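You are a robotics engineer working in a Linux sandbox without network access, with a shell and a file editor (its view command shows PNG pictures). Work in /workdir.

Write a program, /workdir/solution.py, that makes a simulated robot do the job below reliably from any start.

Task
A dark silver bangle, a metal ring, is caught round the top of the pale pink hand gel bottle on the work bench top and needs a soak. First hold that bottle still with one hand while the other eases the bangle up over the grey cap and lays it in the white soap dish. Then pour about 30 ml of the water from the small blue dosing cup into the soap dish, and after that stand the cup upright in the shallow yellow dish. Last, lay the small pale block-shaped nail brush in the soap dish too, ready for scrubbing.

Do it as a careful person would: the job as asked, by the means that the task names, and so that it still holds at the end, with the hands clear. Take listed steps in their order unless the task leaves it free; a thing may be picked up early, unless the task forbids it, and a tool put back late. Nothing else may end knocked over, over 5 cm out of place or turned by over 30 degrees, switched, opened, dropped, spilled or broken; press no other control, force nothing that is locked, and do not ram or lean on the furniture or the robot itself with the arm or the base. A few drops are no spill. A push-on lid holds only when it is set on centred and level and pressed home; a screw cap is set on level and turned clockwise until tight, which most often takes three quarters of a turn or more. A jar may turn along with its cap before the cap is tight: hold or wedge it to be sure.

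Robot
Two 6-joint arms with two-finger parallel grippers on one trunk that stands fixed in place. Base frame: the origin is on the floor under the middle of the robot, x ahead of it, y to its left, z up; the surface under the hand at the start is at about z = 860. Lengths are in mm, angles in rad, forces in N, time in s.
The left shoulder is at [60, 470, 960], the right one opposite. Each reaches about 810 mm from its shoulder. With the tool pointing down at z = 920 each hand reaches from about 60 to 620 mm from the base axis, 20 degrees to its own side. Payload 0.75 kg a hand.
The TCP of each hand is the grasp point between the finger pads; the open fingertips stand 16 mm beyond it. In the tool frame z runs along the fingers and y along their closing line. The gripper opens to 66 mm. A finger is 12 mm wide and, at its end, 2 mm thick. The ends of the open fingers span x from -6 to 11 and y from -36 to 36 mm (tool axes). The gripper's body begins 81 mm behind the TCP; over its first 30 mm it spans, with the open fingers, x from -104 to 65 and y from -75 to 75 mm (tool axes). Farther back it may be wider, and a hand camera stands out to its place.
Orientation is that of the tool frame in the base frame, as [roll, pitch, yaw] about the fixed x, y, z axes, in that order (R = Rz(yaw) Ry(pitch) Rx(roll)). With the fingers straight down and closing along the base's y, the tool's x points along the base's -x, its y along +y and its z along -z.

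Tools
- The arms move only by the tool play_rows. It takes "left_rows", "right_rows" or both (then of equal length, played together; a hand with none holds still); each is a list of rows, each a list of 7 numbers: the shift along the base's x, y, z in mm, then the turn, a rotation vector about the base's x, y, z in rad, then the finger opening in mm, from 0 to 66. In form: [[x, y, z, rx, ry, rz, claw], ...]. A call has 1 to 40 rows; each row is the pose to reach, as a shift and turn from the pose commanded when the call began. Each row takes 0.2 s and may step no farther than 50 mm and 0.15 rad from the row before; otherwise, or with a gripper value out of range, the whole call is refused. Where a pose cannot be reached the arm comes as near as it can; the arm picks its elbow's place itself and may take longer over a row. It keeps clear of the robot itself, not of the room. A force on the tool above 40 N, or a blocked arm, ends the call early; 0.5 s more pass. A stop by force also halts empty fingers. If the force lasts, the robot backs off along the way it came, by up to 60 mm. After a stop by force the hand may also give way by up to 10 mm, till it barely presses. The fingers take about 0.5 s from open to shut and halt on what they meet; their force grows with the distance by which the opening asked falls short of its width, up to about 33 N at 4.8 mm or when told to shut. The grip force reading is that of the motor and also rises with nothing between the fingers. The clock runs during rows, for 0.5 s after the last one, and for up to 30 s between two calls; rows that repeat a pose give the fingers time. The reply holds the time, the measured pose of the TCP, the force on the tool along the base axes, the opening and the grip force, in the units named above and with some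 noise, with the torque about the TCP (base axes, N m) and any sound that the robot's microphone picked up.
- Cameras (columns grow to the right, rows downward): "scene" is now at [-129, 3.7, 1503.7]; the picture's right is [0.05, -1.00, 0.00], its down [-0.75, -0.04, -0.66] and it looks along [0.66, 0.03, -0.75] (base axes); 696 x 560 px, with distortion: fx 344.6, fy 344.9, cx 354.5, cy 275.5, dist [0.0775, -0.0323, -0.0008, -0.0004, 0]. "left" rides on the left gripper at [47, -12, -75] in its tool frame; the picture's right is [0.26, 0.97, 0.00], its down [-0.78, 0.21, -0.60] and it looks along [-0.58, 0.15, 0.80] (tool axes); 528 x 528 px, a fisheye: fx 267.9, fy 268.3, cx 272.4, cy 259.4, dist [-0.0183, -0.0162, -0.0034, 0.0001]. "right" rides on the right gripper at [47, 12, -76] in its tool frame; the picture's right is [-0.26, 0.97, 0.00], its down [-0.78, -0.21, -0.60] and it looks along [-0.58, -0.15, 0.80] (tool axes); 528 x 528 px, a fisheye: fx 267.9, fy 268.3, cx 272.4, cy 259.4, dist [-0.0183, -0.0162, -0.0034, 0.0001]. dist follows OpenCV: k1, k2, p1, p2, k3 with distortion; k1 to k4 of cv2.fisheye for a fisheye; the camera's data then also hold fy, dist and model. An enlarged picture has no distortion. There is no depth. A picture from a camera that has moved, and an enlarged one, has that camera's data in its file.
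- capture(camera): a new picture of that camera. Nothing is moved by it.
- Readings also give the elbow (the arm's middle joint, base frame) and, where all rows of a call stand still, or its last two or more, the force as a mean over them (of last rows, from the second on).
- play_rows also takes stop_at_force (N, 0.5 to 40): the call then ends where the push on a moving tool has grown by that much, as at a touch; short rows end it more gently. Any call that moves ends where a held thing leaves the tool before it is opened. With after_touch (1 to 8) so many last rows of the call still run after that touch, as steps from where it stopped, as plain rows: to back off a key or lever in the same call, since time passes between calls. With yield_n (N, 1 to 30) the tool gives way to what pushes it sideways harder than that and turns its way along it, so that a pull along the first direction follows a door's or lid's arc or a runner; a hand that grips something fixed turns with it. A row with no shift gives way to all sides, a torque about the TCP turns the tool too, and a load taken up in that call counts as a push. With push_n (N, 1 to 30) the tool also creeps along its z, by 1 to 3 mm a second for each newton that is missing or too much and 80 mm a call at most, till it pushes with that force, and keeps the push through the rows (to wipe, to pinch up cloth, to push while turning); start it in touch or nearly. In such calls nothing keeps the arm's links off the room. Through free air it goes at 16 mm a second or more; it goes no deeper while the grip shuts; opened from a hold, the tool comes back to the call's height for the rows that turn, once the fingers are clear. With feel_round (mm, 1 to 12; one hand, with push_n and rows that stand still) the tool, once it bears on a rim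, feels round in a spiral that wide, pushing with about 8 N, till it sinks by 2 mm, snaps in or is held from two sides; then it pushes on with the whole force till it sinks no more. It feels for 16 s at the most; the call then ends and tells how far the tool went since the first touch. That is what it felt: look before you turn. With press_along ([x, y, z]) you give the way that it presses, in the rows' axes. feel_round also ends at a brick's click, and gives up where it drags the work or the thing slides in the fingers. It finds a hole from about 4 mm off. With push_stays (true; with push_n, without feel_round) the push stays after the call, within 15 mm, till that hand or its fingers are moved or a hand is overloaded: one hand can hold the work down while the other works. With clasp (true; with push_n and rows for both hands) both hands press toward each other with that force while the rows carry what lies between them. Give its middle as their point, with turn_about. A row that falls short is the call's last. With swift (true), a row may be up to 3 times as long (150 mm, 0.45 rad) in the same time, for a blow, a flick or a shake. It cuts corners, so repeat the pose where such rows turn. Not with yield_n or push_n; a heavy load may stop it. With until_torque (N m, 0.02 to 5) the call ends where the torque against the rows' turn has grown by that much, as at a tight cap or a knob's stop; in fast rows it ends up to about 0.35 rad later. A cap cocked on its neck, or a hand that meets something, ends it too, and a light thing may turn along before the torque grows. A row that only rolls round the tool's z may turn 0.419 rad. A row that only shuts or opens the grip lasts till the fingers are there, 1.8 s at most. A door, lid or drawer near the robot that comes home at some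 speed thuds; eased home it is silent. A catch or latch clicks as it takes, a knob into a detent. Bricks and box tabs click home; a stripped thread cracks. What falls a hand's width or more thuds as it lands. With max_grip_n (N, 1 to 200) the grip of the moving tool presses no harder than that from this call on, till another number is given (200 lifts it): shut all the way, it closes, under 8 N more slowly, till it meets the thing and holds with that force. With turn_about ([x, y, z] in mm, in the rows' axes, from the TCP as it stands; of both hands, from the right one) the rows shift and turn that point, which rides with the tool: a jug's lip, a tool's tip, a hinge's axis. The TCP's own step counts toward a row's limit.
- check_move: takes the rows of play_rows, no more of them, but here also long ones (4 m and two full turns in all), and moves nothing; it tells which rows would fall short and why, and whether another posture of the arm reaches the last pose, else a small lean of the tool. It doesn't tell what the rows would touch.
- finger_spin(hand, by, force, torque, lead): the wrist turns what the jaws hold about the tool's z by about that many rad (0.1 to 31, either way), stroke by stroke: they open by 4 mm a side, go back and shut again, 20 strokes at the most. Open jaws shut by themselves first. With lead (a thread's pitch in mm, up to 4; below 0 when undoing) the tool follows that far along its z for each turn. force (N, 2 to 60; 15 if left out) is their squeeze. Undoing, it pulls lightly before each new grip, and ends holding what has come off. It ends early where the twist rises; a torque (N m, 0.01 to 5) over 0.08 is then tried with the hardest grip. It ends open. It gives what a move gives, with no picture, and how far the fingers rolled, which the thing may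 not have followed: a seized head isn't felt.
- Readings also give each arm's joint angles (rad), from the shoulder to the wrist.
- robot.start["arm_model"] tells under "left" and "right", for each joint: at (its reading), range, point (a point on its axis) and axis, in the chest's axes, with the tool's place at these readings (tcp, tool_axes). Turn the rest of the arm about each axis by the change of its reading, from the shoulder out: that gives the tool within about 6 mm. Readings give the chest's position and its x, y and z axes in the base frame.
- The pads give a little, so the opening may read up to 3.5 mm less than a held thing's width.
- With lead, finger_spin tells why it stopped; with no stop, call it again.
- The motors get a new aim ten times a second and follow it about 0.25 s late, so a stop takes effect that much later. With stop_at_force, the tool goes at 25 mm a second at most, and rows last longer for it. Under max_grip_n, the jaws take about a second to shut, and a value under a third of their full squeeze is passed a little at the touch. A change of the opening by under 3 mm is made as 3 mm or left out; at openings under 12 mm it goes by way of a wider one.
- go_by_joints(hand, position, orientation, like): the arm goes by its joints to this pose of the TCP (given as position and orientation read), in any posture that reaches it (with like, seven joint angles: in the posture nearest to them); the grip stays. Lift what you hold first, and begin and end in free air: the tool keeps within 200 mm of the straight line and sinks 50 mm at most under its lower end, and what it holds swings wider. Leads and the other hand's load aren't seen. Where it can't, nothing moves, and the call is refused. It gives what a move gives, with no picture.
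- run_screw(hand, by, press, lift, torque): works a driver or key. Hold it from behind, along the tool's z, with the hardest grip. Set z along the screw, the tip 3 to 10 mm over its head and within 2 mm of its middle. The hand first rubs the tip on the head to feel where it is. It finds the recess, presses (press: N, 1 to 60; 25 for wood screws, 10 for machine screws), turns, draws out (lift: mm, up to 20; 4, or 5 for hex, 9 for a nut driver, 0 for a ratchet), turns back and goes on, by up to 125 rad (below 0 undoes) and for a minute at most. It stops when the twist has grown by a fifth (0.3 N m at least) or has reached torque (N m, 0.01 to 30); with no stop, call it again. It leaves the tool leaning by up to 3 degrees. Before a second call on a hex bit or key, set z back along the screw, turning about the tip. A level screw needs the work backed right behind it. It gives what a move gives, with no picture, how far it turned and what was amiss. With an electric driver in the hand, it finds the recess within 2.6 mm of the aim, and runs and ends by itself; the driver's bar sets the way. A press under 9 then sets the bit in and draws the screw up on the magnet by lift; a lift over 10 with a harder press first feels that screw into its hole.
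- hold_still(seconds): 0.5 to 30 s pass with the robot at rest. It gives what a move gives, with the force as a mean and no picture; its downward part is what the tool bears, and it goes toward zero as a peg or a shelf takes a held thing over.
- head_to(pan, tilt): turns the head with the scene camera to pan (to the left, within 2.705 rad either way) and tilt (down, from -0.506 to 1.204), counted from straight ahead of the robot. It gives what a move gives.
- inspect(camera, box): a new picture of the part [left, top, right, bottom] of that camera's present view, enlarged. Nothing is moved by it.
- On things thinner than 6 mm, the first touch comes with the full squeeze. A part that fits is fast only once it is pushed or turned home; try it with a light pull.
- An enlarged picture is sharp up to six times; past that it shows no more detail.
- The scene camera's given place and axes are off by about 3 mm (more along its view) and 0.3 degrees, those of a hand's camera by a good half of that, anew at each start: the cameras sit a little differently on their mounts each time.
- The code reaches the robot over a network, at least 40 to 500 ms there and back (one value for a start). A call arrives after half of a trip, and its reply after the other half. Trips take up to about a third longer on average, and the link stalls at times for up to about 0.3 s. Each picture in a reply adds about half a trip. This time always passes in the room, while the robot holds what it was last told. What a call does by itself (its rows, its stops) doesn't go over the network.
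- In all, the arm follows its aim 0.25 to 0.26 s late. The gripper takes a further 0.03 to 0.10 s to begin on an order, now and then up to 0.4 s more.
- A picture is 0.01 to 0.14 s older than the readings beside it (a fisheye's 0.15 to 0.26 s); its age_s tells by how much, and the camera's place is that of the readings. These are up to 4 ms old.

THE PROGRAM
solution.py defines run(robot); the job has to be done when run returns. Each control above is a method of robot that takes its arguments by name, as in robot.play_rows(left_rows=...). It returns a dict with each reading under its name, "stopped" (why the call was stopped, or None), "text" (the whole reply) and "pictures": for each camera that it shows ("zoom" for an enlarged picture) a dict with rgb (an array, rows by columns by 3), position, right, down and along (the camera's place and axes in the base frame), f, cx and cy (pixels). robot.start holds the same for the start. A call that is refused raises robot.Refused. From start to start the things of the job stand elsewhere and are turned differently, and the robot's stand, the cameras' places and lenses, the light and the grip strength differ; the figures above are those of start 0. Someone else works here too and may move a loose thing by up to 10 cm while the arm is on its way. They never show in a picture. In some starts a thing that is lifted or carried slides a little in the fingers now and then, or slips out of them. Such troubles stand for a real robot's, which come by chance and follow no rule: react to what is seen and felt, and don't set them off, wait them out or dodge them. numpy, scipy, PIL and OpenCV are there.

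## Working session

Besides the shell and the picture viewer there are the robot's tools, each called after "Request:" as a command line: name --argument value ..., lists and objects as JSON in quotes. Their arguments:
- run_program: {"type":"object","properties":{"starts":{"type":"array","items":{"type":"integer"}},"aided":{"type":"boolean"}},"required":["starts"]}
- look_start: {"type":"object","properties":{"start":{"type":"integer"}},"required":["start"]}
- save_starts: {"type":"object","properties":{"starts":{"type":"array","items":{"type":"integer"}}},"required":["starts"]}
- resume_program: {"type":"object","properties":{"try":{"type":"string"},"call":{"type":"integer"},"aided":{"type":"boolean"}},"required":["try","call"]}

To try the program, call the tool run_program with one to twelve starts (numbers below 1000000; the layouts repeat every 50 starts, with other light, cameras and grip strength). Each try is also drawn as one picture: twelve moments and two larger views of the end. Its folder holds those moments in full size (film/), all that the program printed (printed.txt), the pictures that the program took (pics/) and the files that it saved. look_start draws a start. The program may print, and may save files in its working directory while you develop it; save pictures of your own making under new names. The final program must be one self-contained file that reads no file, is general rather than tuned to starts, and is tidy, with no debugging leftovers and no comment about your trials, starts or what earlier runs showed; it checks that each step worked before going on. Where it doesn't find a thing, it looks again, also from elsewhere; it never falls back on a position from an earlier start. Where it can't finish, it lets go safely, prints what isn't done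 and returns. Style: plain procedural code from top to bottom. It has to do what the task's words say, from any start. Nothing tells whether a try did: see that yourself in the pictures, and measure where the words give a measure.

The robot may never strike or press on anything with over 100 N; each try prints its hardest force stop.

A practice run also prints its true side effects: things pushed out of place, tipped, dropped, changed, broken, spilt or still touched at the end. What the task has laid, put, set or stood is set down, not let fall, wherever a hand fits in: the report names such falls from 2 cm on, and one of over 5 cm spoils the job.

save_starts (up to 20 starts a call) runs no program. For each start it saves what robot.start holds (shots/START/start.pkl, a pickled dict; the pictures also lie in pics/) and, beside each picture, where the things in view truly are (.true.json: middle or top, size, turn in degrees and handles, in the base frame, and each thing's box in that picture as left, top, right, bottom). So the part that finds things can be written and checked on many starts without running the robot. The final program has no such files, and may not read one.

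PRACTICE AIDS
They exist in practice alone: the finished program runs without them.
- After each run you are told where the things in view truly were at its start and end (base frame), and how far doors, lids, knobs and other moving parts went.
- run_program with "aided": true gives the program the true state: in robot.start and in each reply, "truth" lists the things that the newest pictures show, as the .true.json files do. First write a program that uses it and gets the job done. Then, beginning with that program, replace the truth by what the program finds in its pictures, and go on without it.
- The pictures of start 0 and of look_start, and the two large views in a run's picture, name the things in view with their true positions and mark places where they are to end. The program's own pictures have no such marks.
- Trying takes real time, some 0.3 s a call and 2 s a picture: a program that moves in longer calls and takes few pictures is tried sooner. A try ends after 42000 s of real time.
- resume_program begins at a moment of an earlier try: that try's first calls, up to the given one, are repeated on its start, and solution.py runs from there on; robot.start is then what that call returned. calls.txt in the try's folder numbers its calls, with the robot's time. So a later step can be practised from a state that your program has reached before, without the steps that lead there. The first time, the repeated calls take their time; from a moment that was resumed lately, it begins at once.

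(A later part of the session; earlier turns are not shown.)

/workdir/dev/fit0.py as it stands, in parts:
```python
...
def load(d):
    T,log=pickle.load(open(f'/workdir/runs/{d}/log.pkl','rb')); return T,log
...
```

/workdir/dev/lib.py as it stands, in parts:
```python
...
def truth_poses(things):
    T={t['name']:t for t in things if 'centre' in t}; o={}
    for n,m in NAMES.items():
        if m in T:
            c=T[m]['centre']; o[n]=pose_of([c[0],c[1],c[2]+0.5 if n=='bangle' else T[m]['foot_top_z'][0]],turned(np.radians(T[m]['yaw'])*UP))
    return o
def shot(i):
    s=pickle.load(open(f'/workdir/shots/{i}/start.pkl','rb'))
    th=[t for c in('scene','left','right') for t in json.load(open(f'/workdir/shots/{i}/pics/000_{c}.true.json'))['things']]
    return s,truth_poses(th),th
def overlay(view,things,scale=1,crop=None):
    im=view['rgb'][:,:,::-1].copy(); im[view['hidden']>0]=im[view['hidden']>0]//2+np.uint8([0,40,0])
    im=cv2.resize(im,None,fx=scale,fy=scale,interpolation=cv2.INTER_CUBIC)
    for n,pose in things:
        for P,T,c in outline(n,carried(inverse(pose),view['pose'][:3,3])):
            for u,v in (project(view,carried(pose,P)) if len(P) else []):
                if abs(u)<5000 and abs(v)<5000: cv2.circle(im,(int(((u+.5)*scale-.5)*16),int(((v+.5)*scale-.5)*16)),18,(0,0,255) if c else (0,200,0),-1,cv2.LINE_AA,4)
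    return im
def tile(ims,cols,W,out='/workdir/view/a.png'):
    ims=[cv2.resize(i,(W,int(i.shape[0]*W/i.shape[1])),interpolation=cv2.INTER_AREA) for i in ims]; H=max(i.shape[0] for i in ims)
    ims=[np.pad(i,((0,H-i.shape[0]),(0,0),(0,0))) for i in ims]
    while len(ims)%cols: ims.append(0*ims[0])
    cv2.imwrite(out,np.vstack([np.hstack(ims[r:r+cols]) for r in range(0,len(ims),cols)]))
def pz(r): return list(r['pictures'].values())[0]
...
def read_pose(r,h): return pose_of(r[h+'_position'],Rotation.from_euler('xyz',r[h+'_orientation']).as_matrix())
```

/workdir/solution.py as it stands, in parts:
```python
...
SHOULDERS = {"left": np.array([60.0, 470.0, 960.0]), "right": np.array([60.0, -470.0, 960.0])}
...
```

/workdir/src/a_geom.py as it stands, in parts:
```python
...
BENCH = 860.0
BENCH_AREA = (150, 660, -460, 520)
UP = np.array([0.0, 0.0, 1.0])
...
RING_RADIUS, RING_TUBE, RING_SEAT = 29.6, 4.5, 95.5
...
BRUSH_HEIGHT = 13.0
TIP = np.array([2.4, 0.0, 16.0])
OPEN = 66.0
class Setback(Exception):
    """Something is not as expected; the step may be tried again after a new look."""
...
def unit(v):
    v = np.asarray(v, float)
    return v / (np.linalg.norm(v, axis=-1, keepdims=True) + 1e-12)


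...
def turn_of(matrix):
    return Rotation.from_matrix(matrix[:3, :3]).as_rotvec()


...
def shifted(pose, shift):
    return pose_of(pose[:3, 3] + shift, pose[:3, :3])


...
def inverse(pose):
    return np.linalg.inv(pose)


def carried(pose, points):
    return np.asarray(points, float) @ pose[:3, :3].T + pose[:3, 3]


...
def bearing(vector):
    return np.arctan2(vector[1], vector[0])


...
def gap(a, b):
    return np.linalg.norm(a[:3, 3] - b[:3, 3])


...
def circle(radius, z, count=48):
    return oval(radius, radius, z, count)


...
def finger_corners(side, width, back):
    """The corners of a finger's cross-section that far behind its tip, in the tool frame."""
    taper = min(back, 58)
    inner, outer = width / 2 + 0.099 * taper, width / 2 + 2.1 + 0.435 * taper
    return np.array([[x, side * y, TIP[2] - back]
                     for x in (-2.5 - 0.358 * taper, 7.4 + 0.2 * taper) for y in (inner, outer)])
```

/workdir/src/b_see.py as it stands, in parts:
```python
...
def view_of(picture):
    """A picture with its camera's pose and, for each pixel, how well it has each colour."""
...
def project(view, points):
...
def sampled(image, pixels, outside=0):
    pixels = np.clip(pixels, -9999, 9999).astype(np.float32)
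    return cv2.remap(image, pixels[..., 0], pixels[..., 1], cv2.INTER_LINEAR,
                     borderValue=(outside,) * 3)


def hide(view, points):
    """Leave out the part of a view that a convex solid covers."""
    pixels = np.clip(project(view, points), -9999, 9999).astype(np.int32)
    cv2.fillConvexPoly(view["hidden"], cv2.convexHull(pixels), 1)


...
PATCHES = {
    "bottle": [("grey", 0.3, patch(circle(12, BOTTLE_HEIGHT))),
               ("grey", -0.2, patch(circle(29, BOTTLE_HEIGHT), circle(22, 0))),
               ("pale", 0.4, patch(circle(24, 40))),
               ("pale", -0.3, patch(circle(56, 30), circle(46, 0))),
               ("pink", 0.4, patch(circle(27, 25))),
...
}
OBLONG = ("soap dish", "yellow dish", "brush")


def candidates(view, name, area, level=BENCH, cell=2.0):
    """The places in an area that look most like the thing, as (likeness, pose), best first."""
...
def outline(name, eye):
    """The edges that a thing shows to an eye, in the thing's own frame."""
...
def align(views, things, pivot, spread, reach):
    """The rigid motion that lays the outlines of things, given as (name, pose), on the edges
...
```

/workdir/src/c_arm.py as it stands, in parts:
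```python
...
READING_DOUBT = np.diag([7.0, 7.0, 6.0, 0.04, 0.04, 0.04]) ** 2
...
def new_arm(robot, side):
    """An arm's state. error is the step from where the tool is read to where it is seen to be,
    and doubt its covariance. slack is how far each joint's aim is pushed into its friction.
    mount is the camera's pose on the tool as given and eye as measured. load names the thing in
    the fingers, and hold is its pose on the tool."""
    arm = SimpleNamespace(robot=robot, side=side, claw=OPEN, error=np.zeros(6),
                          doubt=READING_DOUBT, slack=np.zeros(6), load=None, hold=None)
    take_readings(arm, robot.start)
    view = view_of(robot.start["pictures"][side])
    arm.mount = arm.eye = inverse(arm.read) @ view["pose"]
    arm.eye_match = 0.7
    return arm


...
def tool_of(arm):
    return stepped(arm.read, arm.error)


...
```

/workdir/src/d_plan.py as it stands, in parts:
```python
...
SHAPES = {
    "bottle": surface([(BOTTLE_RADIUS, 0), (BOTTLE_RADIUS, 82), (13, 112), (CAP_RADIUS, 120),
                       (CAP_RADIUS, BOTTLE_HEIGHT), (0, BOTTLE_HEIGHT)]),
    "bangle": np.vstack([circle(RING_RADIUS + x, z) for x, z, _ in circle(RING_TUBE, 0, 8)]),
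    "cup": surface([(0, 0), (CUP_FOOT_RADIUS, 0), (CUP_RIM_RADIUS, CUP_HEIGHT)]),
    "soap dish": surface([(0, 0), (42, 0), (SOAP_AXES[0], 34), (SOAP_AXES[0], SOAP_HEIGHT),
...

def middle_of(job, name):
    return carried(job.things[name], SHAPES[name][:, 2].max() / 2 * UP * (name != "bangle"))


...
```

View /workdir/view/a.png

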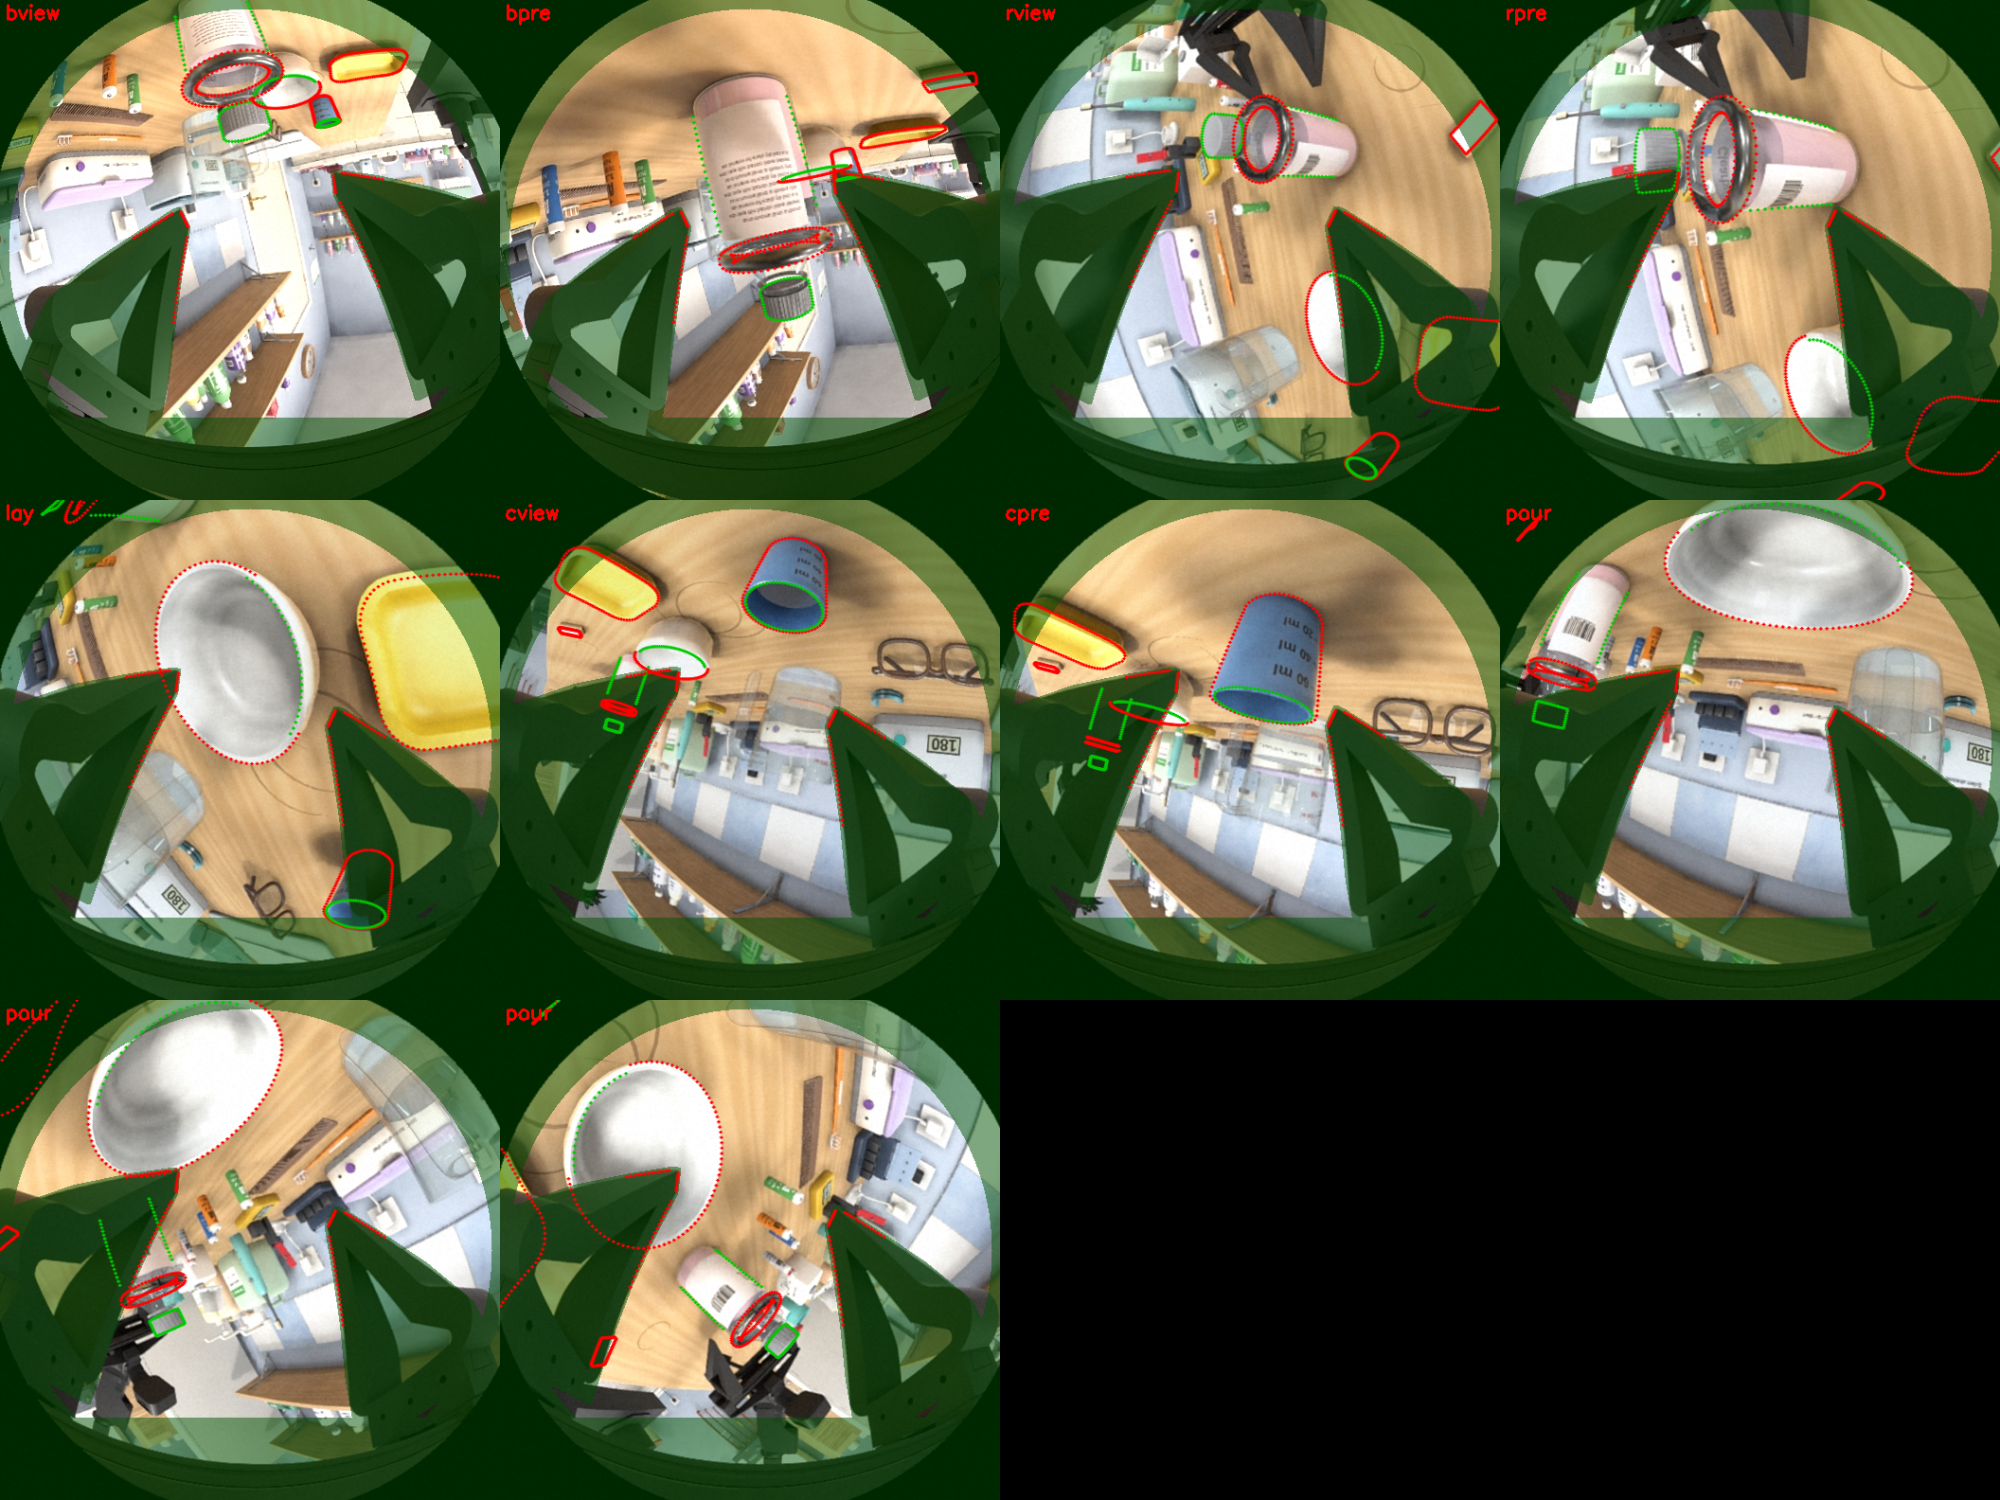

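```bash
cd /workdir && cat > dev/t2.py <<'E'
import sys; sys.path.insert(0,'dev')
from lib import *
# finger calibration steadiness, ring polarity, timing
for k in (1,2,11,13):
    st,T,log=pickle.load(open(f'runs/007_start{k}/log.pkl','rb'))
    P=truth_poses(T.values())
    for h in ('left','right'):
        v=view_of(st['pictures'][h]); mount=inverse(read_pose(st,h))@v['pose']; out=[]
        for v in [v]+[view_of(pz(r)) for tag,hh,rd,r in log if hh==h]:
            v['pose']=mount; t=time.process_time()
            m,sc,_=align([v],[('fingers',np.eye(4))],np.zeros(3),[3,3,3,0,0,0],5)
            out.append(np.r_[m[:3,3],sc])
        out=np.array(out); print(k,h,'mean',out.mean(0),'sd',out.std(0),'first',out[0],'t %.3f'%(time.process_time()-t))
    for tag,h,rd,r in log:
        if tag in('rview','rpre'):
            v=view_of(pz(r)); m,s,vis=align([v],[('bangle',P['bangle'])],P['bangle'][:3,3],[8,8,8,.05,.05,0],10); pose=m@P['bangle']
            o=[]
            for p,t,c in outline('bangle',carried(inverse(pose),v['pose'][:3,3])):
                p=carried(pose,p); t=t@pose[:3,:3].T; px=project(v,p); al=unit(project(v,p+.1*t)-px); n=np.stack([al[:,1],-al[:,0]],1)
                o.append([sampled(v['colour']['dark'],(px+d*n)[None]).mean() for d in(-2,2)])
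            print('   ',tag,'match %.2f'%s,m[:3,3]+m[:3,:3]@P['bangle'][:3,3]-P['bangle'][:3,3],np.degrees(turn_of(m)),'dark in/out',np.round(o,2).tolist())
t=time.process_time(); v=view_of(st['pictures']['scene']); print('view',time.process_time()-t)
for n in PATCHES:
    t=time.process_time(); c=candidates(v,n,BENCH_AREA); print(n,'%.2f'%(time.process_time()-t))
E
python dev/t2.py; python - <<'E'
import sys; sys.path.insert(0,'/workdir/dev')
from lib import *
L=pickle.load(open('/workdir/dev/layouts.pkl','rb'))
for i,(P,th) in L.items():
    if 'brush' in P:
        b=P['brush'][:3,3]; d=P['soap dish'][:3,3]
        print(i,'brush',b[:2].round(0),'yaw %4.0f'%np.degrees(bearing(P['brush'][:,0])),'L/R',[int(np.hypot(*(b-SHOULDERS[s])[:2])) for s in('left','right')],'dish L/R',[int(np.hypot(*(d-SHOULDERS[s])[:2])) for s in('left','right')],'to bottle',(b-P['bottle'][:3,3])[:2].round(0))
    else: print(i,'no brush',list(P))
E
```

```text
1 left mean [ 2.02 -2.2  -0.37  0.98] sd [0.02 0.02 0.09 0.02] first [ 2.02 -2.22 -0.45  1.  ] t 0.020
1 right mean [-0.44 -0.72  2.33  0.99] sd [0.03 0.01 0.06 0.02] first [-0.42 -0.71  2.29  1.  ] t 0.019
    rview match 0.64 [-2.89 -3.69  3.86] [-0.48 -0.79  0.  ] dark in/out [[0.5299999713897705, 0.05999999865889549], [0.5199999809265137, 0.0]]
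    rpre match 0.77 [-2.27 -1.72  3.66] [-0.84 -0.69 -0.  ] dark in/out [[0.25999999046325684, 0.05000000074505806], [0.3499999940395355, 0.0]]
2 left mean [ 1.25 -2.38 -2.36  0.98] sd [0.01 0.01 0.05 0.02] first [ 1.26 -2.37 -2.37  1.  ] t 0.019
2 right mean [-0.68 -1.59  1.24  0.98] sd [0.01 0.   0.01 0.01] first [-0.67 -1.59  1.24  1.  ] t 0.019
    rview match 0.69 [ 0.32  2.92 -3.07] [ 2.2  -2.27  0.  ] dark in/out [[0.550000011920929, 0.05999999865889549], [0.6100000143051147, 0.009999999776482582]]
    rpre match 0.71 [-0.25  0.35  2.32] [ 2.05 -2.09 -0.  ] dark in/out [[0.38999998569488525, 0.09000000357627869], [0.4399999976158142, 0.0]]
11 left mean [ 0.04  0.81 -1.68  0.98] sd [0.02 0.01 0.07 0.04] first [ 0.04  0.82 -1.67  1.  ] t 0.020
11 right mean [0.53 0.09 1.27 0.95] sd [0.01 0.01 0.03 0.05] first [0.54 0.1  1.26 1.  ] t 0.019
    rview match 0.62 [ 5.05 14.48 -2.96] [-2.41  0.51  0.  ] dark in/out [[0.4099999964237213, 0.10000000149011612], [0.7400000095367432, 0.07000000029802322]]
    rpre match 0.61 [-1.07 11.21  4.03] [-2.34  2.36  0.  ] dark in/out [[0.3499999940395355, 0.15000000596046448], [0.5199999809265137, 0.07000000029802322]]
13 left mean [ 1.36 -0.31  1.76  0.99] sd [0.02 0.01 0.03 0.02] first [ 1.33 -0.3   1.76  1.  ] t 0.020
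13 right mean [0.61 0.48 1.39 0.98] sd [0.02 0.01 0.03 0.01] first [0.64 0.49 1.39 1.  ] t 0.019
    rview match 0.62 [ -8.39 -12.99   6.21] [ 0.57 -4.41  0.  ] dark in/out [[0.5600000023841858, 0.07999999821186066], [0.5600000023841858, 0.0]]
    rpre match 0.76 [-9.52 -9.83  4.96] [ 0.65 -4.28  0.  ] dark in/out [[0.3799999952316284, 0.11999999731779099], [0.4399999976158142, 0.0]]
view 0.012151879000000143
bottle 0.14
cup 0.07
soap dish 0.33
yellow dish 0.34
brush 0.34
bangle 0.07
0 brush [325. -62.] yaw -158 L/R [594, 486] dish L/R [543, 607] to bottle [-115.   88.]
1 brush [ 348. -123.] yaw   25 L/R [659, 450] dish L/R [622, 651] to bottle [-142.   27.]
2 brush [ 326. -247.] yaw  -92 L/R [764, 347] dish L/R [542, 676] to bottle [-114.  -47.]
3 brush [ 392. -164.] yaw   80 L/R [715, 451] dish L/R [622, 651] to bottle [-98. -14.]
4 brush [309. -47.] yaw   28 L/R [573, 490] dish L/R [628, 581] to bottle [-131.  153.]
5 brush [ 348. -109.] yaw   83 L/R [646, 461] dish L/R [525, 590] to bottle [-92.  41.]
6 brush [274. -38.] yaw   60 L/R [551, 482] dish L/R [712, 592] to bottle [-166.  162.]
7 brush [279. -91.] yaw  156 L/R [602, 437] dish L/R [588, 620] to bottle [-161.   59.]
8 brush [ 420. -123.] yaw   36 L/R [693, 500] dish L/R [658, 669] to bottle [-70. -23.]
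9 brush [ 310. -103.] yaw  -34 L/R [625, 444] dish L/R [643, 547] to bottle [-130.   97.]
10 brush [ 334. -137.] yaw -106 L/R [665, 431] dish L/R [569, 668] to bottle [-156.  -37.]
11 brush [258. -46.] yaw   58 L/R [552, 467] dish L/R [577, 546] to bottle [-132.  104.]
12 brush [307.  44.] yaw  152 L/R [492, 570] dish L/R [597, 607] to bottle [-133.  194.]
13 brush [ 369. -109.] yaw  134 L/R [656, 475] dish L/R [698, 577] to bottle [-121.   91.]
14 brush [540. -77.] yaw -140 L/R [727, 620] dish L/R [611, 578] to bottle [50. 73.]
15 brush [ 301. -163.] yaw  -90 L/R [677, 390] dish L/R [628, 581] to bottle [-139.   37.]
16 brush [ 322. -154.] yaw    4 L/R [676, 410] dish L/R [622, 651] to bottle [-168.   -4.]
17 brush [ 337. -113.] yaw  -26 L/R [645, 451] dish L/R [614, 588] to bottle [-103.   37.]
18 brush [346. -28.] yaw    0 L/R [574, 526] dish L/R [622, 651] to bottle [-144.  122.]
19 brush [ 318. -175.] yaw   -2 L/R [694, 391] dish L/R [682, 583] to bottle [-172.   25.]
20 brush [261. -58.] yaw -117 L/R [564, 458] dish L/R [539, 654] to bottle [-179.   42.]
21 brush [ 429. -170.] yaw   87 L/R [738, 475] dish L/R [612, 590] to bottle [-61. -20.]
22 brush [281.  36.] yaw   64 L/R [487, 552] dish L/R [551, 660] to bottle [-159.  136.]
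23 brush [ 350. -101.] yaw   88 L/R [640, 469] dish L/R [717, 593] to bottle [-90.  99.]
24 brush [384.  81.] yaw  117 L/R [506, 639] dish L/R [587, 690] to bottle [-106.  181.]
25 brush [ 243. -163.] yaw  -17 L/R [658, 357] dish L/R [506, 651] to bottle [-147.  -13.]
26 brush [ 339. -115.] yaw  -50 L/R [648, 451] dish L/R [596, 669] to bottle [-151.  -15.]
27 brush [309.  58.] yaw  -74 L/R [481, 583] dish L/R [611, 620] to bottle [-81. 158.]
28 brush [305. -84.] yaw  -11 L/R [605, 457] dish L/R [630, 640] to bottle [-135.   16.]
29 brush [ 366. -136.] yaw -171 L/R [678, 452] dish L/R [470, 629] to bottle [-74. -36.]
30 brush [239. -89.] yaw   11 L/R [586, 420] dish L/R [639, 503] to bottle [-151.  111.]
31 brush [366.  68.] yaw   92 L/R [505, 618] dish L/R [551, 660] to bottle [-74. 168.]
32 brush [ 319. -131.] yaw  -10 L/R [654, 426] dish L/R [612, 545] to bottle [-71.  19.]
33 brush [301. -73.] yaw  142 L/R [594, 464] dish L/R [588, 620] to bottle [-139.   77.]
34 brush [272. -31.] yaw   48 L/R [544, 487] dish L/R [558, 590] to bottle [-118.  119.]
35 brush [ 322. -120.] yaw  170 L/R [645, 437] dish L/R [628, 581] to bottle [-118.   80.]
36 brush [264.  48.] yaw  180 L/R [468, 556] dish L/R [517, 618] to bottle [-126.  148.]
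37 brush [ 311. -132.] yaw -165 L/R [652, 421] dish L/R [701, 553] to bottle [-129.   68.]
38 brush [397. -86.] yaw  -54 L/R [650, 510] dish L/R [592, 638] to bottle [-93.  64.]
39 brush [ 422. -114.] yaw   40 L/R [687, 507] dish L/R [622, 651] to bottle [-68.  36.]
40 brush [ 537. -118.] yaw -172 L/R [757, 592] dish L/R [618, 593] to bottle [47. 82.]
41 brush [ 331. -157.] yaw  -10 L/R [683, 414] dish L/R [609, 590] to bottle [-109.   -7.]
42 brush [322.  57.] yaw   58 L/R [489, 588] dish L/R [621, 623] to bottle [-118.  157.]
43 brush [221. -13.] yaw   87 L/R [509, 484] dish L/R [487, 632] to bottle [-169.  137.]
44 brush [ 322. -130.] yaw -166 L/R [654, 429] dish L/R [583, 578] to bottle [-68. -30.]
45 brush [354.  31.] yaw -148 L/R [528, 580] dish L/R [561, 648] to bottle [-86. 131.]
46 brush [ 292. -181.] yaw  123 L/R [691, 370] dish L/R [621, 531] to bottle [-98.  19.]
47 brush [401. -41.] yaw -152 L/R [614, 548] dish L/R [587, 690] to bottle [-89.  59.]
48 brush [226.  52.] yaw  123 L/R [449, 547] dish L/R [511, 647] to bottle [-164.  152.]
49 brush [ 240. -175.] yaw    6 L/R [669, 345] dish L/R [516, 570] to bottle [-150.  -25.]
```

```bash
cd /workdir && cat > dev/t3.py <<'E'
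import sys; sys.path.insert(0,'dev')
from lib import *
out=[]
for i in range(50):
    st,P,th=shot(i)
    for h in ('left','right'):
        v=view_of(st['pictures'][h]); v['pose']=inverse(read_pose(st,h))@v['pose']
        m,sc,_=align([v],[('fingers',np.eye(4))],np.zeros(3),[3,3,3,0,0,0],5)
        out.append(np.r_[m[:3,3],sc,st[h+'_width']])
out=np.array(out); print(out.mean(0),out.std(0),out.min(0),out.max(0)); print(np.sort(out[:,3])[:10])
E
python dev/t3.py; cat > /tmp/v.py <<'E'
import sys; sys.path.insert(0,'dev')
from lib import *
ims=[]
for i in (14,40,8,39):
    st,P,th=shot(i); v=view_of(st['pictures']['scene']); c=project(v,P['bottle'][:3,3]+40*UP)[0].astype(int)
    im=overlay(v,[('brush',P['brush'])],4); ims.append(im[(c[1]-60)*4:(c[1]+60)*4,(c[0]-80)*4:(c[0]+60)*4])
tile(ims,4,450)
E
python /tmp/v.py
```

```text
[ 1.31 -0.28 -0.37  1.   65.98] [1.51 1.01 1.72 0.01 0.06] [-2.93 -2.86 -4.85  0.94 65.9 ] [ 4.85  1.83  4.07  1.   66.1 ]
[0.94 0.98 0.98 0.98 0.99 0.99 0.99 0.99 0.99 0.99]
```

View /workdir/view/a.png

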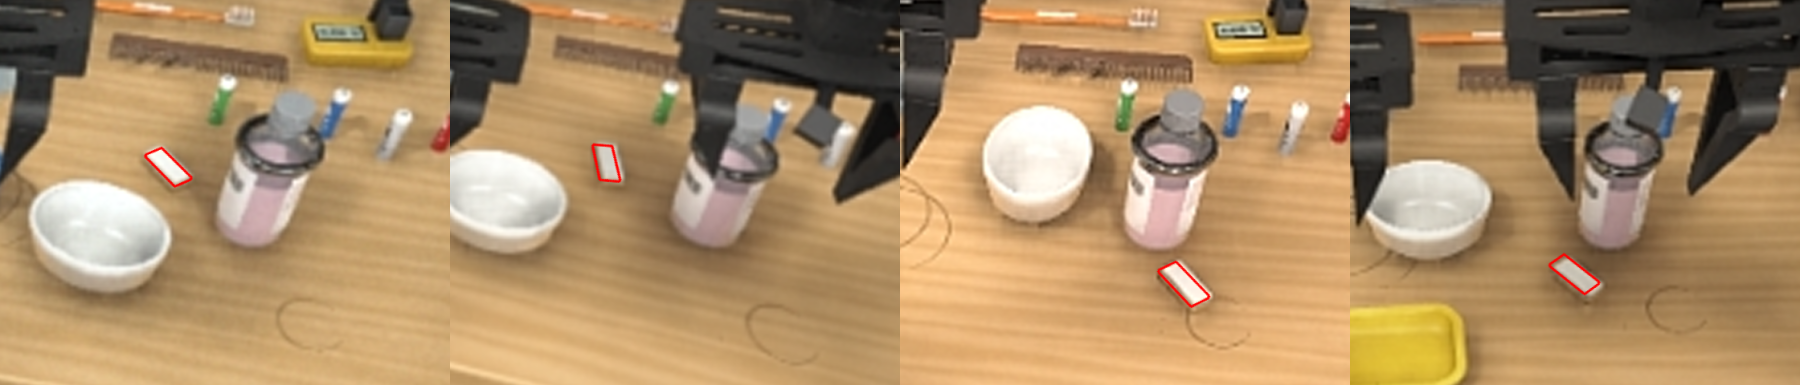

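```bash
cd /workdir && python - <<'E'
import re
s=open('src/a_geom.py').read()
s=s.replace("TIP = np.array([2.4, 0.0, 16.0])","TIP = np.array([3.7, 0.0, 15.7])").replace("(-2.5 - 0.358 * taper, 7.4 + 0.2 * taper)","(-1.2 - 0.358 * taper, 8.7 + 0.2 * taper)")
open('src/a_geom.py','w').write(s)
s=open('src/c_arm.py').read()
s=s.replace('''    arm.mount = arm.eye = inverse(arm.read) @ view["pose"]
    arm.eye_match = 0.7
''','''    view["pose"] = arm.mount = inverse(arm.read) @ view["pose"]
    motion, match, _ = align([view], [("fingers", np.eye(4))], np.zeros(3), [3, 3, 3, 0, 0, 0], 6)
    arm.eye = inverse(motion) @ arm.mount if match > 0.6 else arm.mount
''').replace("mount is the camera's pose on the tool as given and eye as measured. load names the thing in\n    the fingers, and hold is its pose on the tool.","mount is the camera's pose on the tool as given, and eye as measured against the open fingers.\n    load names the thing in the fingers, and hold is its pose on the tool.")
open('src/c_arm.py','w').write(s)
E
python dev/t3.py
cat > src/e_look.py <<'E'


# ---------------------------------------------------------------- looking with the head

def scene_view(job):
    return view_of(job.robot.capture(camera="scene")["pictures"]["scene"])


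def zoom_on(job, scene, point):
    """An enlarged picture of the scene round a point."""
    size = np.array([116, 94])
    corner = np.clip(project(scene, point)[0] - size / 2, 0, scene["hidden"].shape[::-1] - size)
    box = [int(value) for value in (*corner, *(corner + size))]
    return view_of(job.robot.inspect(camera="scene", box=box)["pictures"]["zoom"])


def centre_of(name, pose):
    return carried(pose, SHAPES[name][:, 2].max() / 2 * UP * (name != "bangle"))


def fit(view, name, seeds, spread, reach=9, enough=0.7):
    """The pose of a thing whose outline best matches the view, and the share that is matched."""
    best = None, 0.0
    for seed in seeds:
        motion, match, in_sight = align([view], [(name, seed)], centre_of(name, seed), spread, reach)
        match *= min(in_sight / 0.35, 1)
        if match > best[1]:
            best = motion @ seed, match
        if match > enough:
            break
    return best


def standing(name):
    """How far a thing that stands on the bench may be from a first guess."""
    return [7, 7, 0, 0, 0, 0.15 * (name in OBLONG)]


def seen_from_head(job, scene, name):
    """The pose of a thing on the bench, or None."""
    if name in job.things:
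        pose, match = fit(scene, name, [job.things[name]], standing(name), 4)
        if match > 0.6 and gap(pose, job.things[name]) < 2:
            return job.things[name]
    for likeness, guess in candidates(scene, name, BENCH_AREA):
        if likeness > 0.2:
            zoom = zoom_on(job, scene, centre_of(name, guess))
            pose, match = fit(zoom, name, [guess], standing(name))
            if match > SURE[name]:
                return pose
    return None


def clutter_in(job, scene):
    """Points that fill all the room that unknown things on the bench may take up."""
    for name, pose in job.things.items():
        hide(scene, carried(pose, SHAPES[name]))
    known = cv2.dilate(scene["hidden"], np.ones((9, 9), np.uint8))
    grid = np.stack(np.meshgrid(np.arange(100, 780, 6), np.arange(-480, 500, 6), [BENCH],
                                indexing="ij"), -1).reshape(-1, 164, 3)

    def seen_at(image, z):
        return sampled(image, project(scene, grid.reshape(-1, 3) + z * UP).reshape(-1, 164, 2))

    bare = seen_at(scene["bare"], 0)
    taken = np.uint8((bare < 0.4) & (np.cumsum(bare > 0.9, 0) > 3) & (seen_at(known, 0) == 0))
    taken = cv2.morphologyEx(taken, cv2.MORPH_OPEN, np.ones((2, 2), np.uint8)) > 0
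    points = [np.zeros((1, 3))]
    for z in range(0, 170, 12):
        taken &= seen_at(scene["bare"], z) < 0.6
        points.append(grid[taken] + z * UP)
    return cKDTree(np.vstack(points))


# ---------------------------------------------------------------- looking with a hand

def hand_view(arm):
    """A picture from the hand, without the part that the hand itself covers."""
    view = view_of(arm.robot.capture(camera=arm.side)["pictures"][arm.side])
    arm.read = view["pose"] @ inverse(arm.mount)
    view["pose"] = tool_of(arm) @ arm.eye
    for side, back in itertools.product((-1, 1), range(0, 80, 20)):
        hide(view, carried(tool_of(arm), [*finger_corners(side, arm.width, back),
                                          *finger_corners(side, arm.width, back + 20)]))
    view["hidden"] = cv2.dilate(view["hidden"], np.ones((5, 5), np.uint8))
    rows, columns = np.indices(view["hidden"].shape)
    view["hidden"][(np.hypot(rows - 264, columns - 264) > 258) | (rows > 440)] = 1
    return view


def hide_load(arm, view):
    pose = tool_of(arm) @ arm.hold
    if arm.load == "bangle":
        sections = carried(pose, SHAPES["bangle"]).reshape(8, -1, 3)
        for k in range(sections.shape[1]):
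            hide(view, sections[:, [k - 1, k]].reshape(-1, 3))
    else:
        hide(view, carried(pose, SHAPES[arm.load]))


def guesses(view, name, pose):
    """The pose expected, then others round it across the line of sight."""
    sight = unit(centre_of(name, pose) - view["pose"][:3, 3])
    across = unit(np.cross(sight, view["pose"][:3, 1]))
    yield pose
    for radius, count in ((13, 6), (26, 12)):
        for x, y, _ in circle(radius, 0, count):
            yield shifted(pose, x * across + y * np.cross(sight, across))


def look(job, arm, name):
    """Correct where the hand is taken to be by where its camera sees a thing."""
    view, pose = hand_view(arm), job.things[name]
    if arm.load:
        hide_load(arm, view)
    spread = [12, 12, 12, 0.05, 0.05, 0.08 * (name in OBLONG)]
    seen, match = fit(view, name, guesses(view, name, pose), spread, enough=SURE[name] + 0.15)
    if match < SURE[name]:
        raise Setback(f"the {arm.side} hand does not see the {name} where it was")
    centre = centre_of(name, pose)
    miss = np.r_[centre - centre_of(name, seen), turn_of(pose @ inverse(seen))]
    effect = np.eye(6)
    effect[:3, 3:] = np.cross(centre - tool_of(arm)[:3, 3], np.eye(3))
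    sight = centre - view["pose"][:3, 3]
    noise = np.diag([0.3, 0.3, 0.3, 0.02, 0.02, 0.03 if name in OBLONG else 9]) ** 2
    noise[:3, :3] += np.outer(sight, sight) * 0.008 ** 2
    weight = np.linalg.inv(effect @ arm.doubt @ effect.T + noise)
    if miss @ weight @ miss > 45:
        raise Setback(f"the {name} has been moved")
    gain = arm.doubt @ effect.T @ weight
    arm.error = arm.error + gain @ miss
    arm.doubt = arm.doubt - gain @ effect @ arm.doubt + 0.01 * READING_DOUBT
    return view
E
python - <<'E'
s=open('/workdir/src/b_see.py').read()
s=s.replace('OBLONG = ("soap dish", "yellow dish", "brush")','OBLONG = ("soap dish", "yellow dish", "brush")\nSURE = {"bottle": 0.45, "bangle": 0.45, "cup": 0.55, "soap dish": 0.5, "yellow dish": 0.5,\n        "brush": 0.55}')
open('/workdir/src/b_see.py','w').write(s)
s=open('/workdir/src/d_plan.py').read()
s=s.replace('''def middle_of(job, name):
    return carried(job.things[name], SHAPES[name][:, 2].max() / 2 * UP * (name != "bangle"))
''','''def centre_of(name, pose):
    return carried(pose, SHAPES[name][:, 2].max() / 2 * UP * (name != "bangle"))
''').replace("middle_of(job, name)","centre_of(name, job.things[name])")
open('/workdir/src/d_plan.py','w').write(s)
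s=open('/workdir/src/e_look.py').read()
s=s.replace('''def centre_of(name, pose):
    return carried(pose, SHAPES[name][:, 2].max() / 2 * UP * (name != "bangle"))


''','')
open('/workdir/src/e_look.py','w').write(s)
E
cat > dev/t4.py <<'E'
import sys; sys.path.insert(0,'dev')
from lib import *
rng=np.random.default_rng(0)
TARGET={'bview':'bottle','bpre':'bottle','rview':'bangle','rpre':'bangle','lay':'soap dish','cview':'cup','cpre':'cup','pour':'soap dish'}
for k in (1,2,11,13):
    st,T,log=pickle.load(open(f'runs/007_start{k}/log.pkl','rb'))
    P=truth_poses(T.values()); robot=SimpleNamespace(start=st)
    job=SimpleNamespace(robot=robot,things={})
    scene=view_of(pz(log[0][3])); zs=[pz(l[3]) for l in log[1:6]]
    def insp(camera,box):
        c=np.array([box[0]+box[2],box[1]+box[3]])/2
        z=min(zs,key=lambda z:np.linalg.norm(project(scene,z['position']+500*(z['along']+z['right']*(348-z['cx'])/z['f']+z['down']*(281-z['cy'])/z['f']))[0]-c))
        return {'pictures':{'zoom':z}}
    robot.inspect=insp
    for n in('bottle','soap dish','cup','yellow dish','brush'):
        p=seen_from_head(job,scene,n); job.things[n]=p
        print(k,n,None if p is None else (p-P[n])[:2,3].round(1),None if p is None else '%.0f'%((np.degrees(bearing(p[:,0])-bearing(P[n][:,0]))+90)%180-90) if n in OBLONG else '',end=' | ')
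    print(); job.things['bangle']=shifted(job.things['bottle'],RING_SEAT*UP)
    arms={h:new_arm(robot,h) for h in('left','right')}
    for tag,h,rd,r in log[6:]:
        arm=arms[h]; n=TARGET[tag]; robot.capture=lambda camera:r; res=[]; t=time.process_time(); fails=0
        for j in range(12):
            arm.error=np.r_[rng.normal(0,6,3),rng.normal(0,.03,3)]*(j>0); arm.doubt=READING_DOUBT
            try: look(job,arm,n); res.append(carried(inverse(tool_of(arm)),centre_of(n,job.things[n])))
            except Setback as e: fails+=1
        res=np.array(res).reshape(-1,3); d=np.linalg.norm(res-np.median(res,0),axis=1)
        print('   ',tag,'fails',fails,'rel',np.median(res,0).round(1),'dev',np.sort(d).round(1),'t %.2f'%((time.process_time()-t)/12))
E
python dev/t4.py
```

```text
[ 0.01 -0.28 -0.08  1.   65.98] [1.52 1.01 1.72 0.01 0.06] [-4.23 -2.87 -4.54  0.94 65.9 ] [ 3.55  1.83  4.37  1.   66.1 ]
[0.94 0.98 0.98 0.98 0.99 0.99 0.99 0.99 0.99 0.99]
1 bottle [ 1.7 -7. ]  | 1 soap dish [ 3.5 -8.6] 0 | 1 cup [  3.8 -10. ]  | 1 yellow dish [ 3.1 -8.1] -0 | 1 brush [ 2.8 -6.5] -1 | 
    bview fails 0 rel [ 87.9  -3.4 114.1] dev [ 6.4  6.4  6.5  6.6  7.4  8.1  9.5 10.9 12.5 17.9 24.6 35.8] t 0.03
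    bpre fails 0 rel [-11.   -1.7  54.2] dev [ 1.6  2.2  5.2  5.6  6.1  8.1  9.9 17.5 19.  19.9 25.  30.8] t 0.05
    rview fails 0 rel [  6.2   0.7 117.7] dev [0.1 0.1 0.2 0.2 0.3 0.4 0.5 0.5 0.5 0.5 0.7 1. ] t 0.03
    rpre fails 0 rel [  2.8 -23.1  55.1] dev [0.2 0.4 0.4 0.5 0.6 0.7 0.8 0.8 0.8 0.9 1.  3.7] t 0.05
    lay fails 0 rel [ 4.2 -9.4 67.6] dev [0.1 0.2 0.2 0.3 0.3 0.3 0.3 0.5 0.7 0.8 1.  1.3] t 0.03
    cview fails 0 rel [ 56.9   8.2 100.6] dev [0.2 0.2 0.3 0.3 0.4 0.4 0.4 0.5 0.6 0.8 0.9 1.1] t 0.11
    cpre fails 0 rel [12.3  5.4 49.8] dev [0.2 0.3 0.3 0.4 0.5 0.5 0.8 0.9 1.  1.3 2.6 3. ] t 0.04
    pour fails 0 rel [72.  -2.7 57.8] dev [0.2 0.2 0.4 0.5 0.5 0.5 0.6 0.7 0.8 1.1 1.1 1.2] t 0.03
    pour fails 0 rel [ 43.5 -55.5  57.2] dev [ 0.1  0.4  0.8  0.9  2.   2.1  2.3  2.6  5.7  5.9 15.3 18.6] t 0.03
    pour fails 0 rel [ -3.7 -69.9  58.6] dev [ 0.4  0.4  0.6  0.7  0.8  0.8  0.8  1.1 14.5 14.8 17.3 17.8] t 0.03
2 bottle [1.  3.8]  | 2 soap dish [1.7 5.3] 2 | 2 cup [0.5 5. ]  | 2 yellow dish [-1.3  4.2] 1 | 2 brush [-0.   4.4] -0 | 
    bview fails 0 rel [ 84.6  -4.5 120. ] dev [ 4.6  4.9 10.8 11.2 12.2 12.6 13.1 17.5 19.8 21.4 30.3 54.1] t 0.04
    bpre fails 0 rel [-1.7  7.8 63.1] dev [ 4.2  4.2  4.5  4.9  7.1  7.2  9.3 10.8 11.6 12.5 24.3 34.3] t 0.08
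    rview fails 0 rel [  1.7  -0.  115.2] dev [0.1 0.2 0.2 0.2 0.2 0.2 0.4 0.6 0.6 0.7 0.7 0.7] t 0.03
    rpre fails 0 rel [  0.1 -15.9  60.1] dev [0.1 0.1 0.2 0.3 0.3 0.4 0.4 0.5 0.5 1.2 1.3 1.5] t 0.04
    lay fails 0 rel [ 1.3 -4.5 74.3] dev [0.  0.1 0.1 0.4 0.4 0.6 0.6 0.7 0.8 1.  1.  1.7] t 0.03
    cview fails 0 rel [ 64.4   3.8 111.2] dev [0.1 0.1 0.1 0.2 0.4 0.4 0.5 0.5 0.6 0.9 0.9 1.3] t 0.03
    cpre fails 0 rel [ 8.  -3.1 54.5] dev [0.3 0.5 0.5 0.6 0.6 0.6 0.7 0.9 3.7 4.1 4.4 4.6] t 0.05
    pour fails 0 rel [70.6  2.4 75.4] dev [0.3 0.4 0.6 0.9 0.9 1.  1.1 1.2 1.2 1.3 1.5 1.7] t 0.03
    pour fails 0 rel [ 50.1 -52.1  65.1] dev [0.2 0.3 0.4 0.5 0.9 0.9 1.3 1.4 1.4 1.4 1.8 2. ] t 0.03
    pour fails 0 rel [  5.  -69.5  64.3] dev [ 0.1  0.4  0.5  0.5  0.5  0.6  0.7  0.9  1.2  1.7  2.6 20.5] t 0.03
11 bottle [-1.2 -1.1]  | 11 soap dish [-0.6 -1.3] -2 | 11 cup [ 1.2 -3.6]  | 11 yellow dish [ 0.4 -2.7] 0 | 11 brush [ 0.1 -1.5] -0 | 
    bview fails 0 rel [ 85.1  -6.2 117.6] dev [ 0.2  0.4  0.4  1.1  1.1  1.5  1.8 11.4 11.6 11.8 15.  20.6] t 0.04
    bpre fails 0 rel [ -9.5 -12.   58.7] dev [ 0.3  0.3  0.5  0.8  1.1  1.2  1.4  5.3 10.8 10.9 13.9 16.2] t 0.06
    rview fails 0 rel [-12.6  32.9 136.8] dev [0.2 0.4 0.6 0.9 1.  1.1 1.1 1.1 1.5 2.1 2.1 2.4] t 0.08
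    rpre fails 0 rel [ -9.4 -16.   56.3] dev [ 1.   1.1  2.3  3.1  3.8  4.5  6.7 10.5 10.7 11.1 11.8 11.9] t 0.07
    lay fails 0 rel [-4.6  2.9 77.3] dev [0.1 0.2 0.3 0.4 0.4 0.8 0.8 0.9 0.9 1.2 1.2 2.9] t 0.03
    cview fails 0 rel [ 67.1  -3.4 109.4] dev [0.1 0.1 0.2 0.2 0.2 0.3 0.4 0.5 0.5 0.6 0.7 1. ] t 0.04
    cpre fails 0 rel [ 3.5 -4.9 57.3] dev [0.  0.1 0.1 0.2 0.3 0.3 0.4 0.4 0.6 0.6 0.6 0.6] t 0.05
    pour fails 0 rel [71.7  9.7 69.8] dev [0.3 0.4 0.4 0.5 0.6 0.6 0.6 0.9 1.  1.1 1.3 2.9] t 0.03
    pour fails 0 rel [ 57.6 -46.9  67.2] dev [0.1 0.4 0.4 0.4 0.4 0.5 0.6 0.8 0.8 1.  1.  1.7] t 0.03
    pour fails 0 rel [ 12.5 -73.5  70.8] dev [0.2 0.3 0.3 0.5 0.6 0.6 0.6 0.7 0.8 0.9 1.  1.3] t 0.03
13 bottle [-15.5   4.2]  | 13 soap dish [ 0.6 -1.1] 1 | 13 cup [ 0.9 -2.1]  | 13 yellow dish [-0.5 -0.8] -0 | 13 brush [-0.5 -0.6] -1 | 
    bview fails 0 rel [ 89.5  -1.1 122.3] dev [ 0.2  0.2  0.2  0.2  0.3  0.4  0.5  0.6  0.6  0.6 11.4 18.6] t 0.04
    bpre fails 0 rel [-16.2  -3.5  57.3] dev [ 3.4  4.   5.3  5.4  6.6  8.2  8.2  9.8 16.3 18.3 18.7 55.6] t 0.08
    rview fails 0 rel [ 18.5 -18.5 107.8] dev [0.4 0.4 0.4 0.5 0.6 0.6 0.8 0.9 0.9 1.  2.  2.3] t 0.04
    rpre fails 0 rel [ 15.4 -28.1  52.1] dev [0.3 0.3 0.4 0.5 0.7 0.8 0.9 1.1 1.4 1.7 2.6 3.4] t 0.03
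    lay fails 0 rel [ 7.8 -3.5 75.9] dev [0.2 0.4 0.4 0.5 0.6 0.7 0.8 1.2 1.2 1.2 1.4 1.6] t 0.03
    cview fails 0 rel [ 61.9  10.8 101.7] dev [0.3 0.3 0.5 0.6 0.6 0.7 0.7 0.8 1.1 1.1 1.1 1.2] t 0.05
    cpre fails 0 rel [15.1  3.5 53.8] dev [0.1 0.2 0.2 0.4 0.4 0.4 0.5 0.6 0.7 0.8 1.3 1.6] t 0.05
    pour fails 0 rel [ 68.2 -10.6  59.5] dev [0.1 0.1 0.3 0.3 0.3 0.4 0.6 0.8 0.9 1.3 1.5 4.4] t 0.03
    pour fails 0 rel [ 36.6 -57.2  58.7] dev [0.1 0.2 0.2 0.3 0.3 0.4 0.4 0.4 0.5 0.6 1.1 1.1] t 0.03
    pour fails 0 rel [ -8.9 -66.2  57.8] dev [ 0.2  0.2  0.9  1.   1.3  1.7  3.7  4.1  4.6  5.3 10.6 15.5] t 0.03
```

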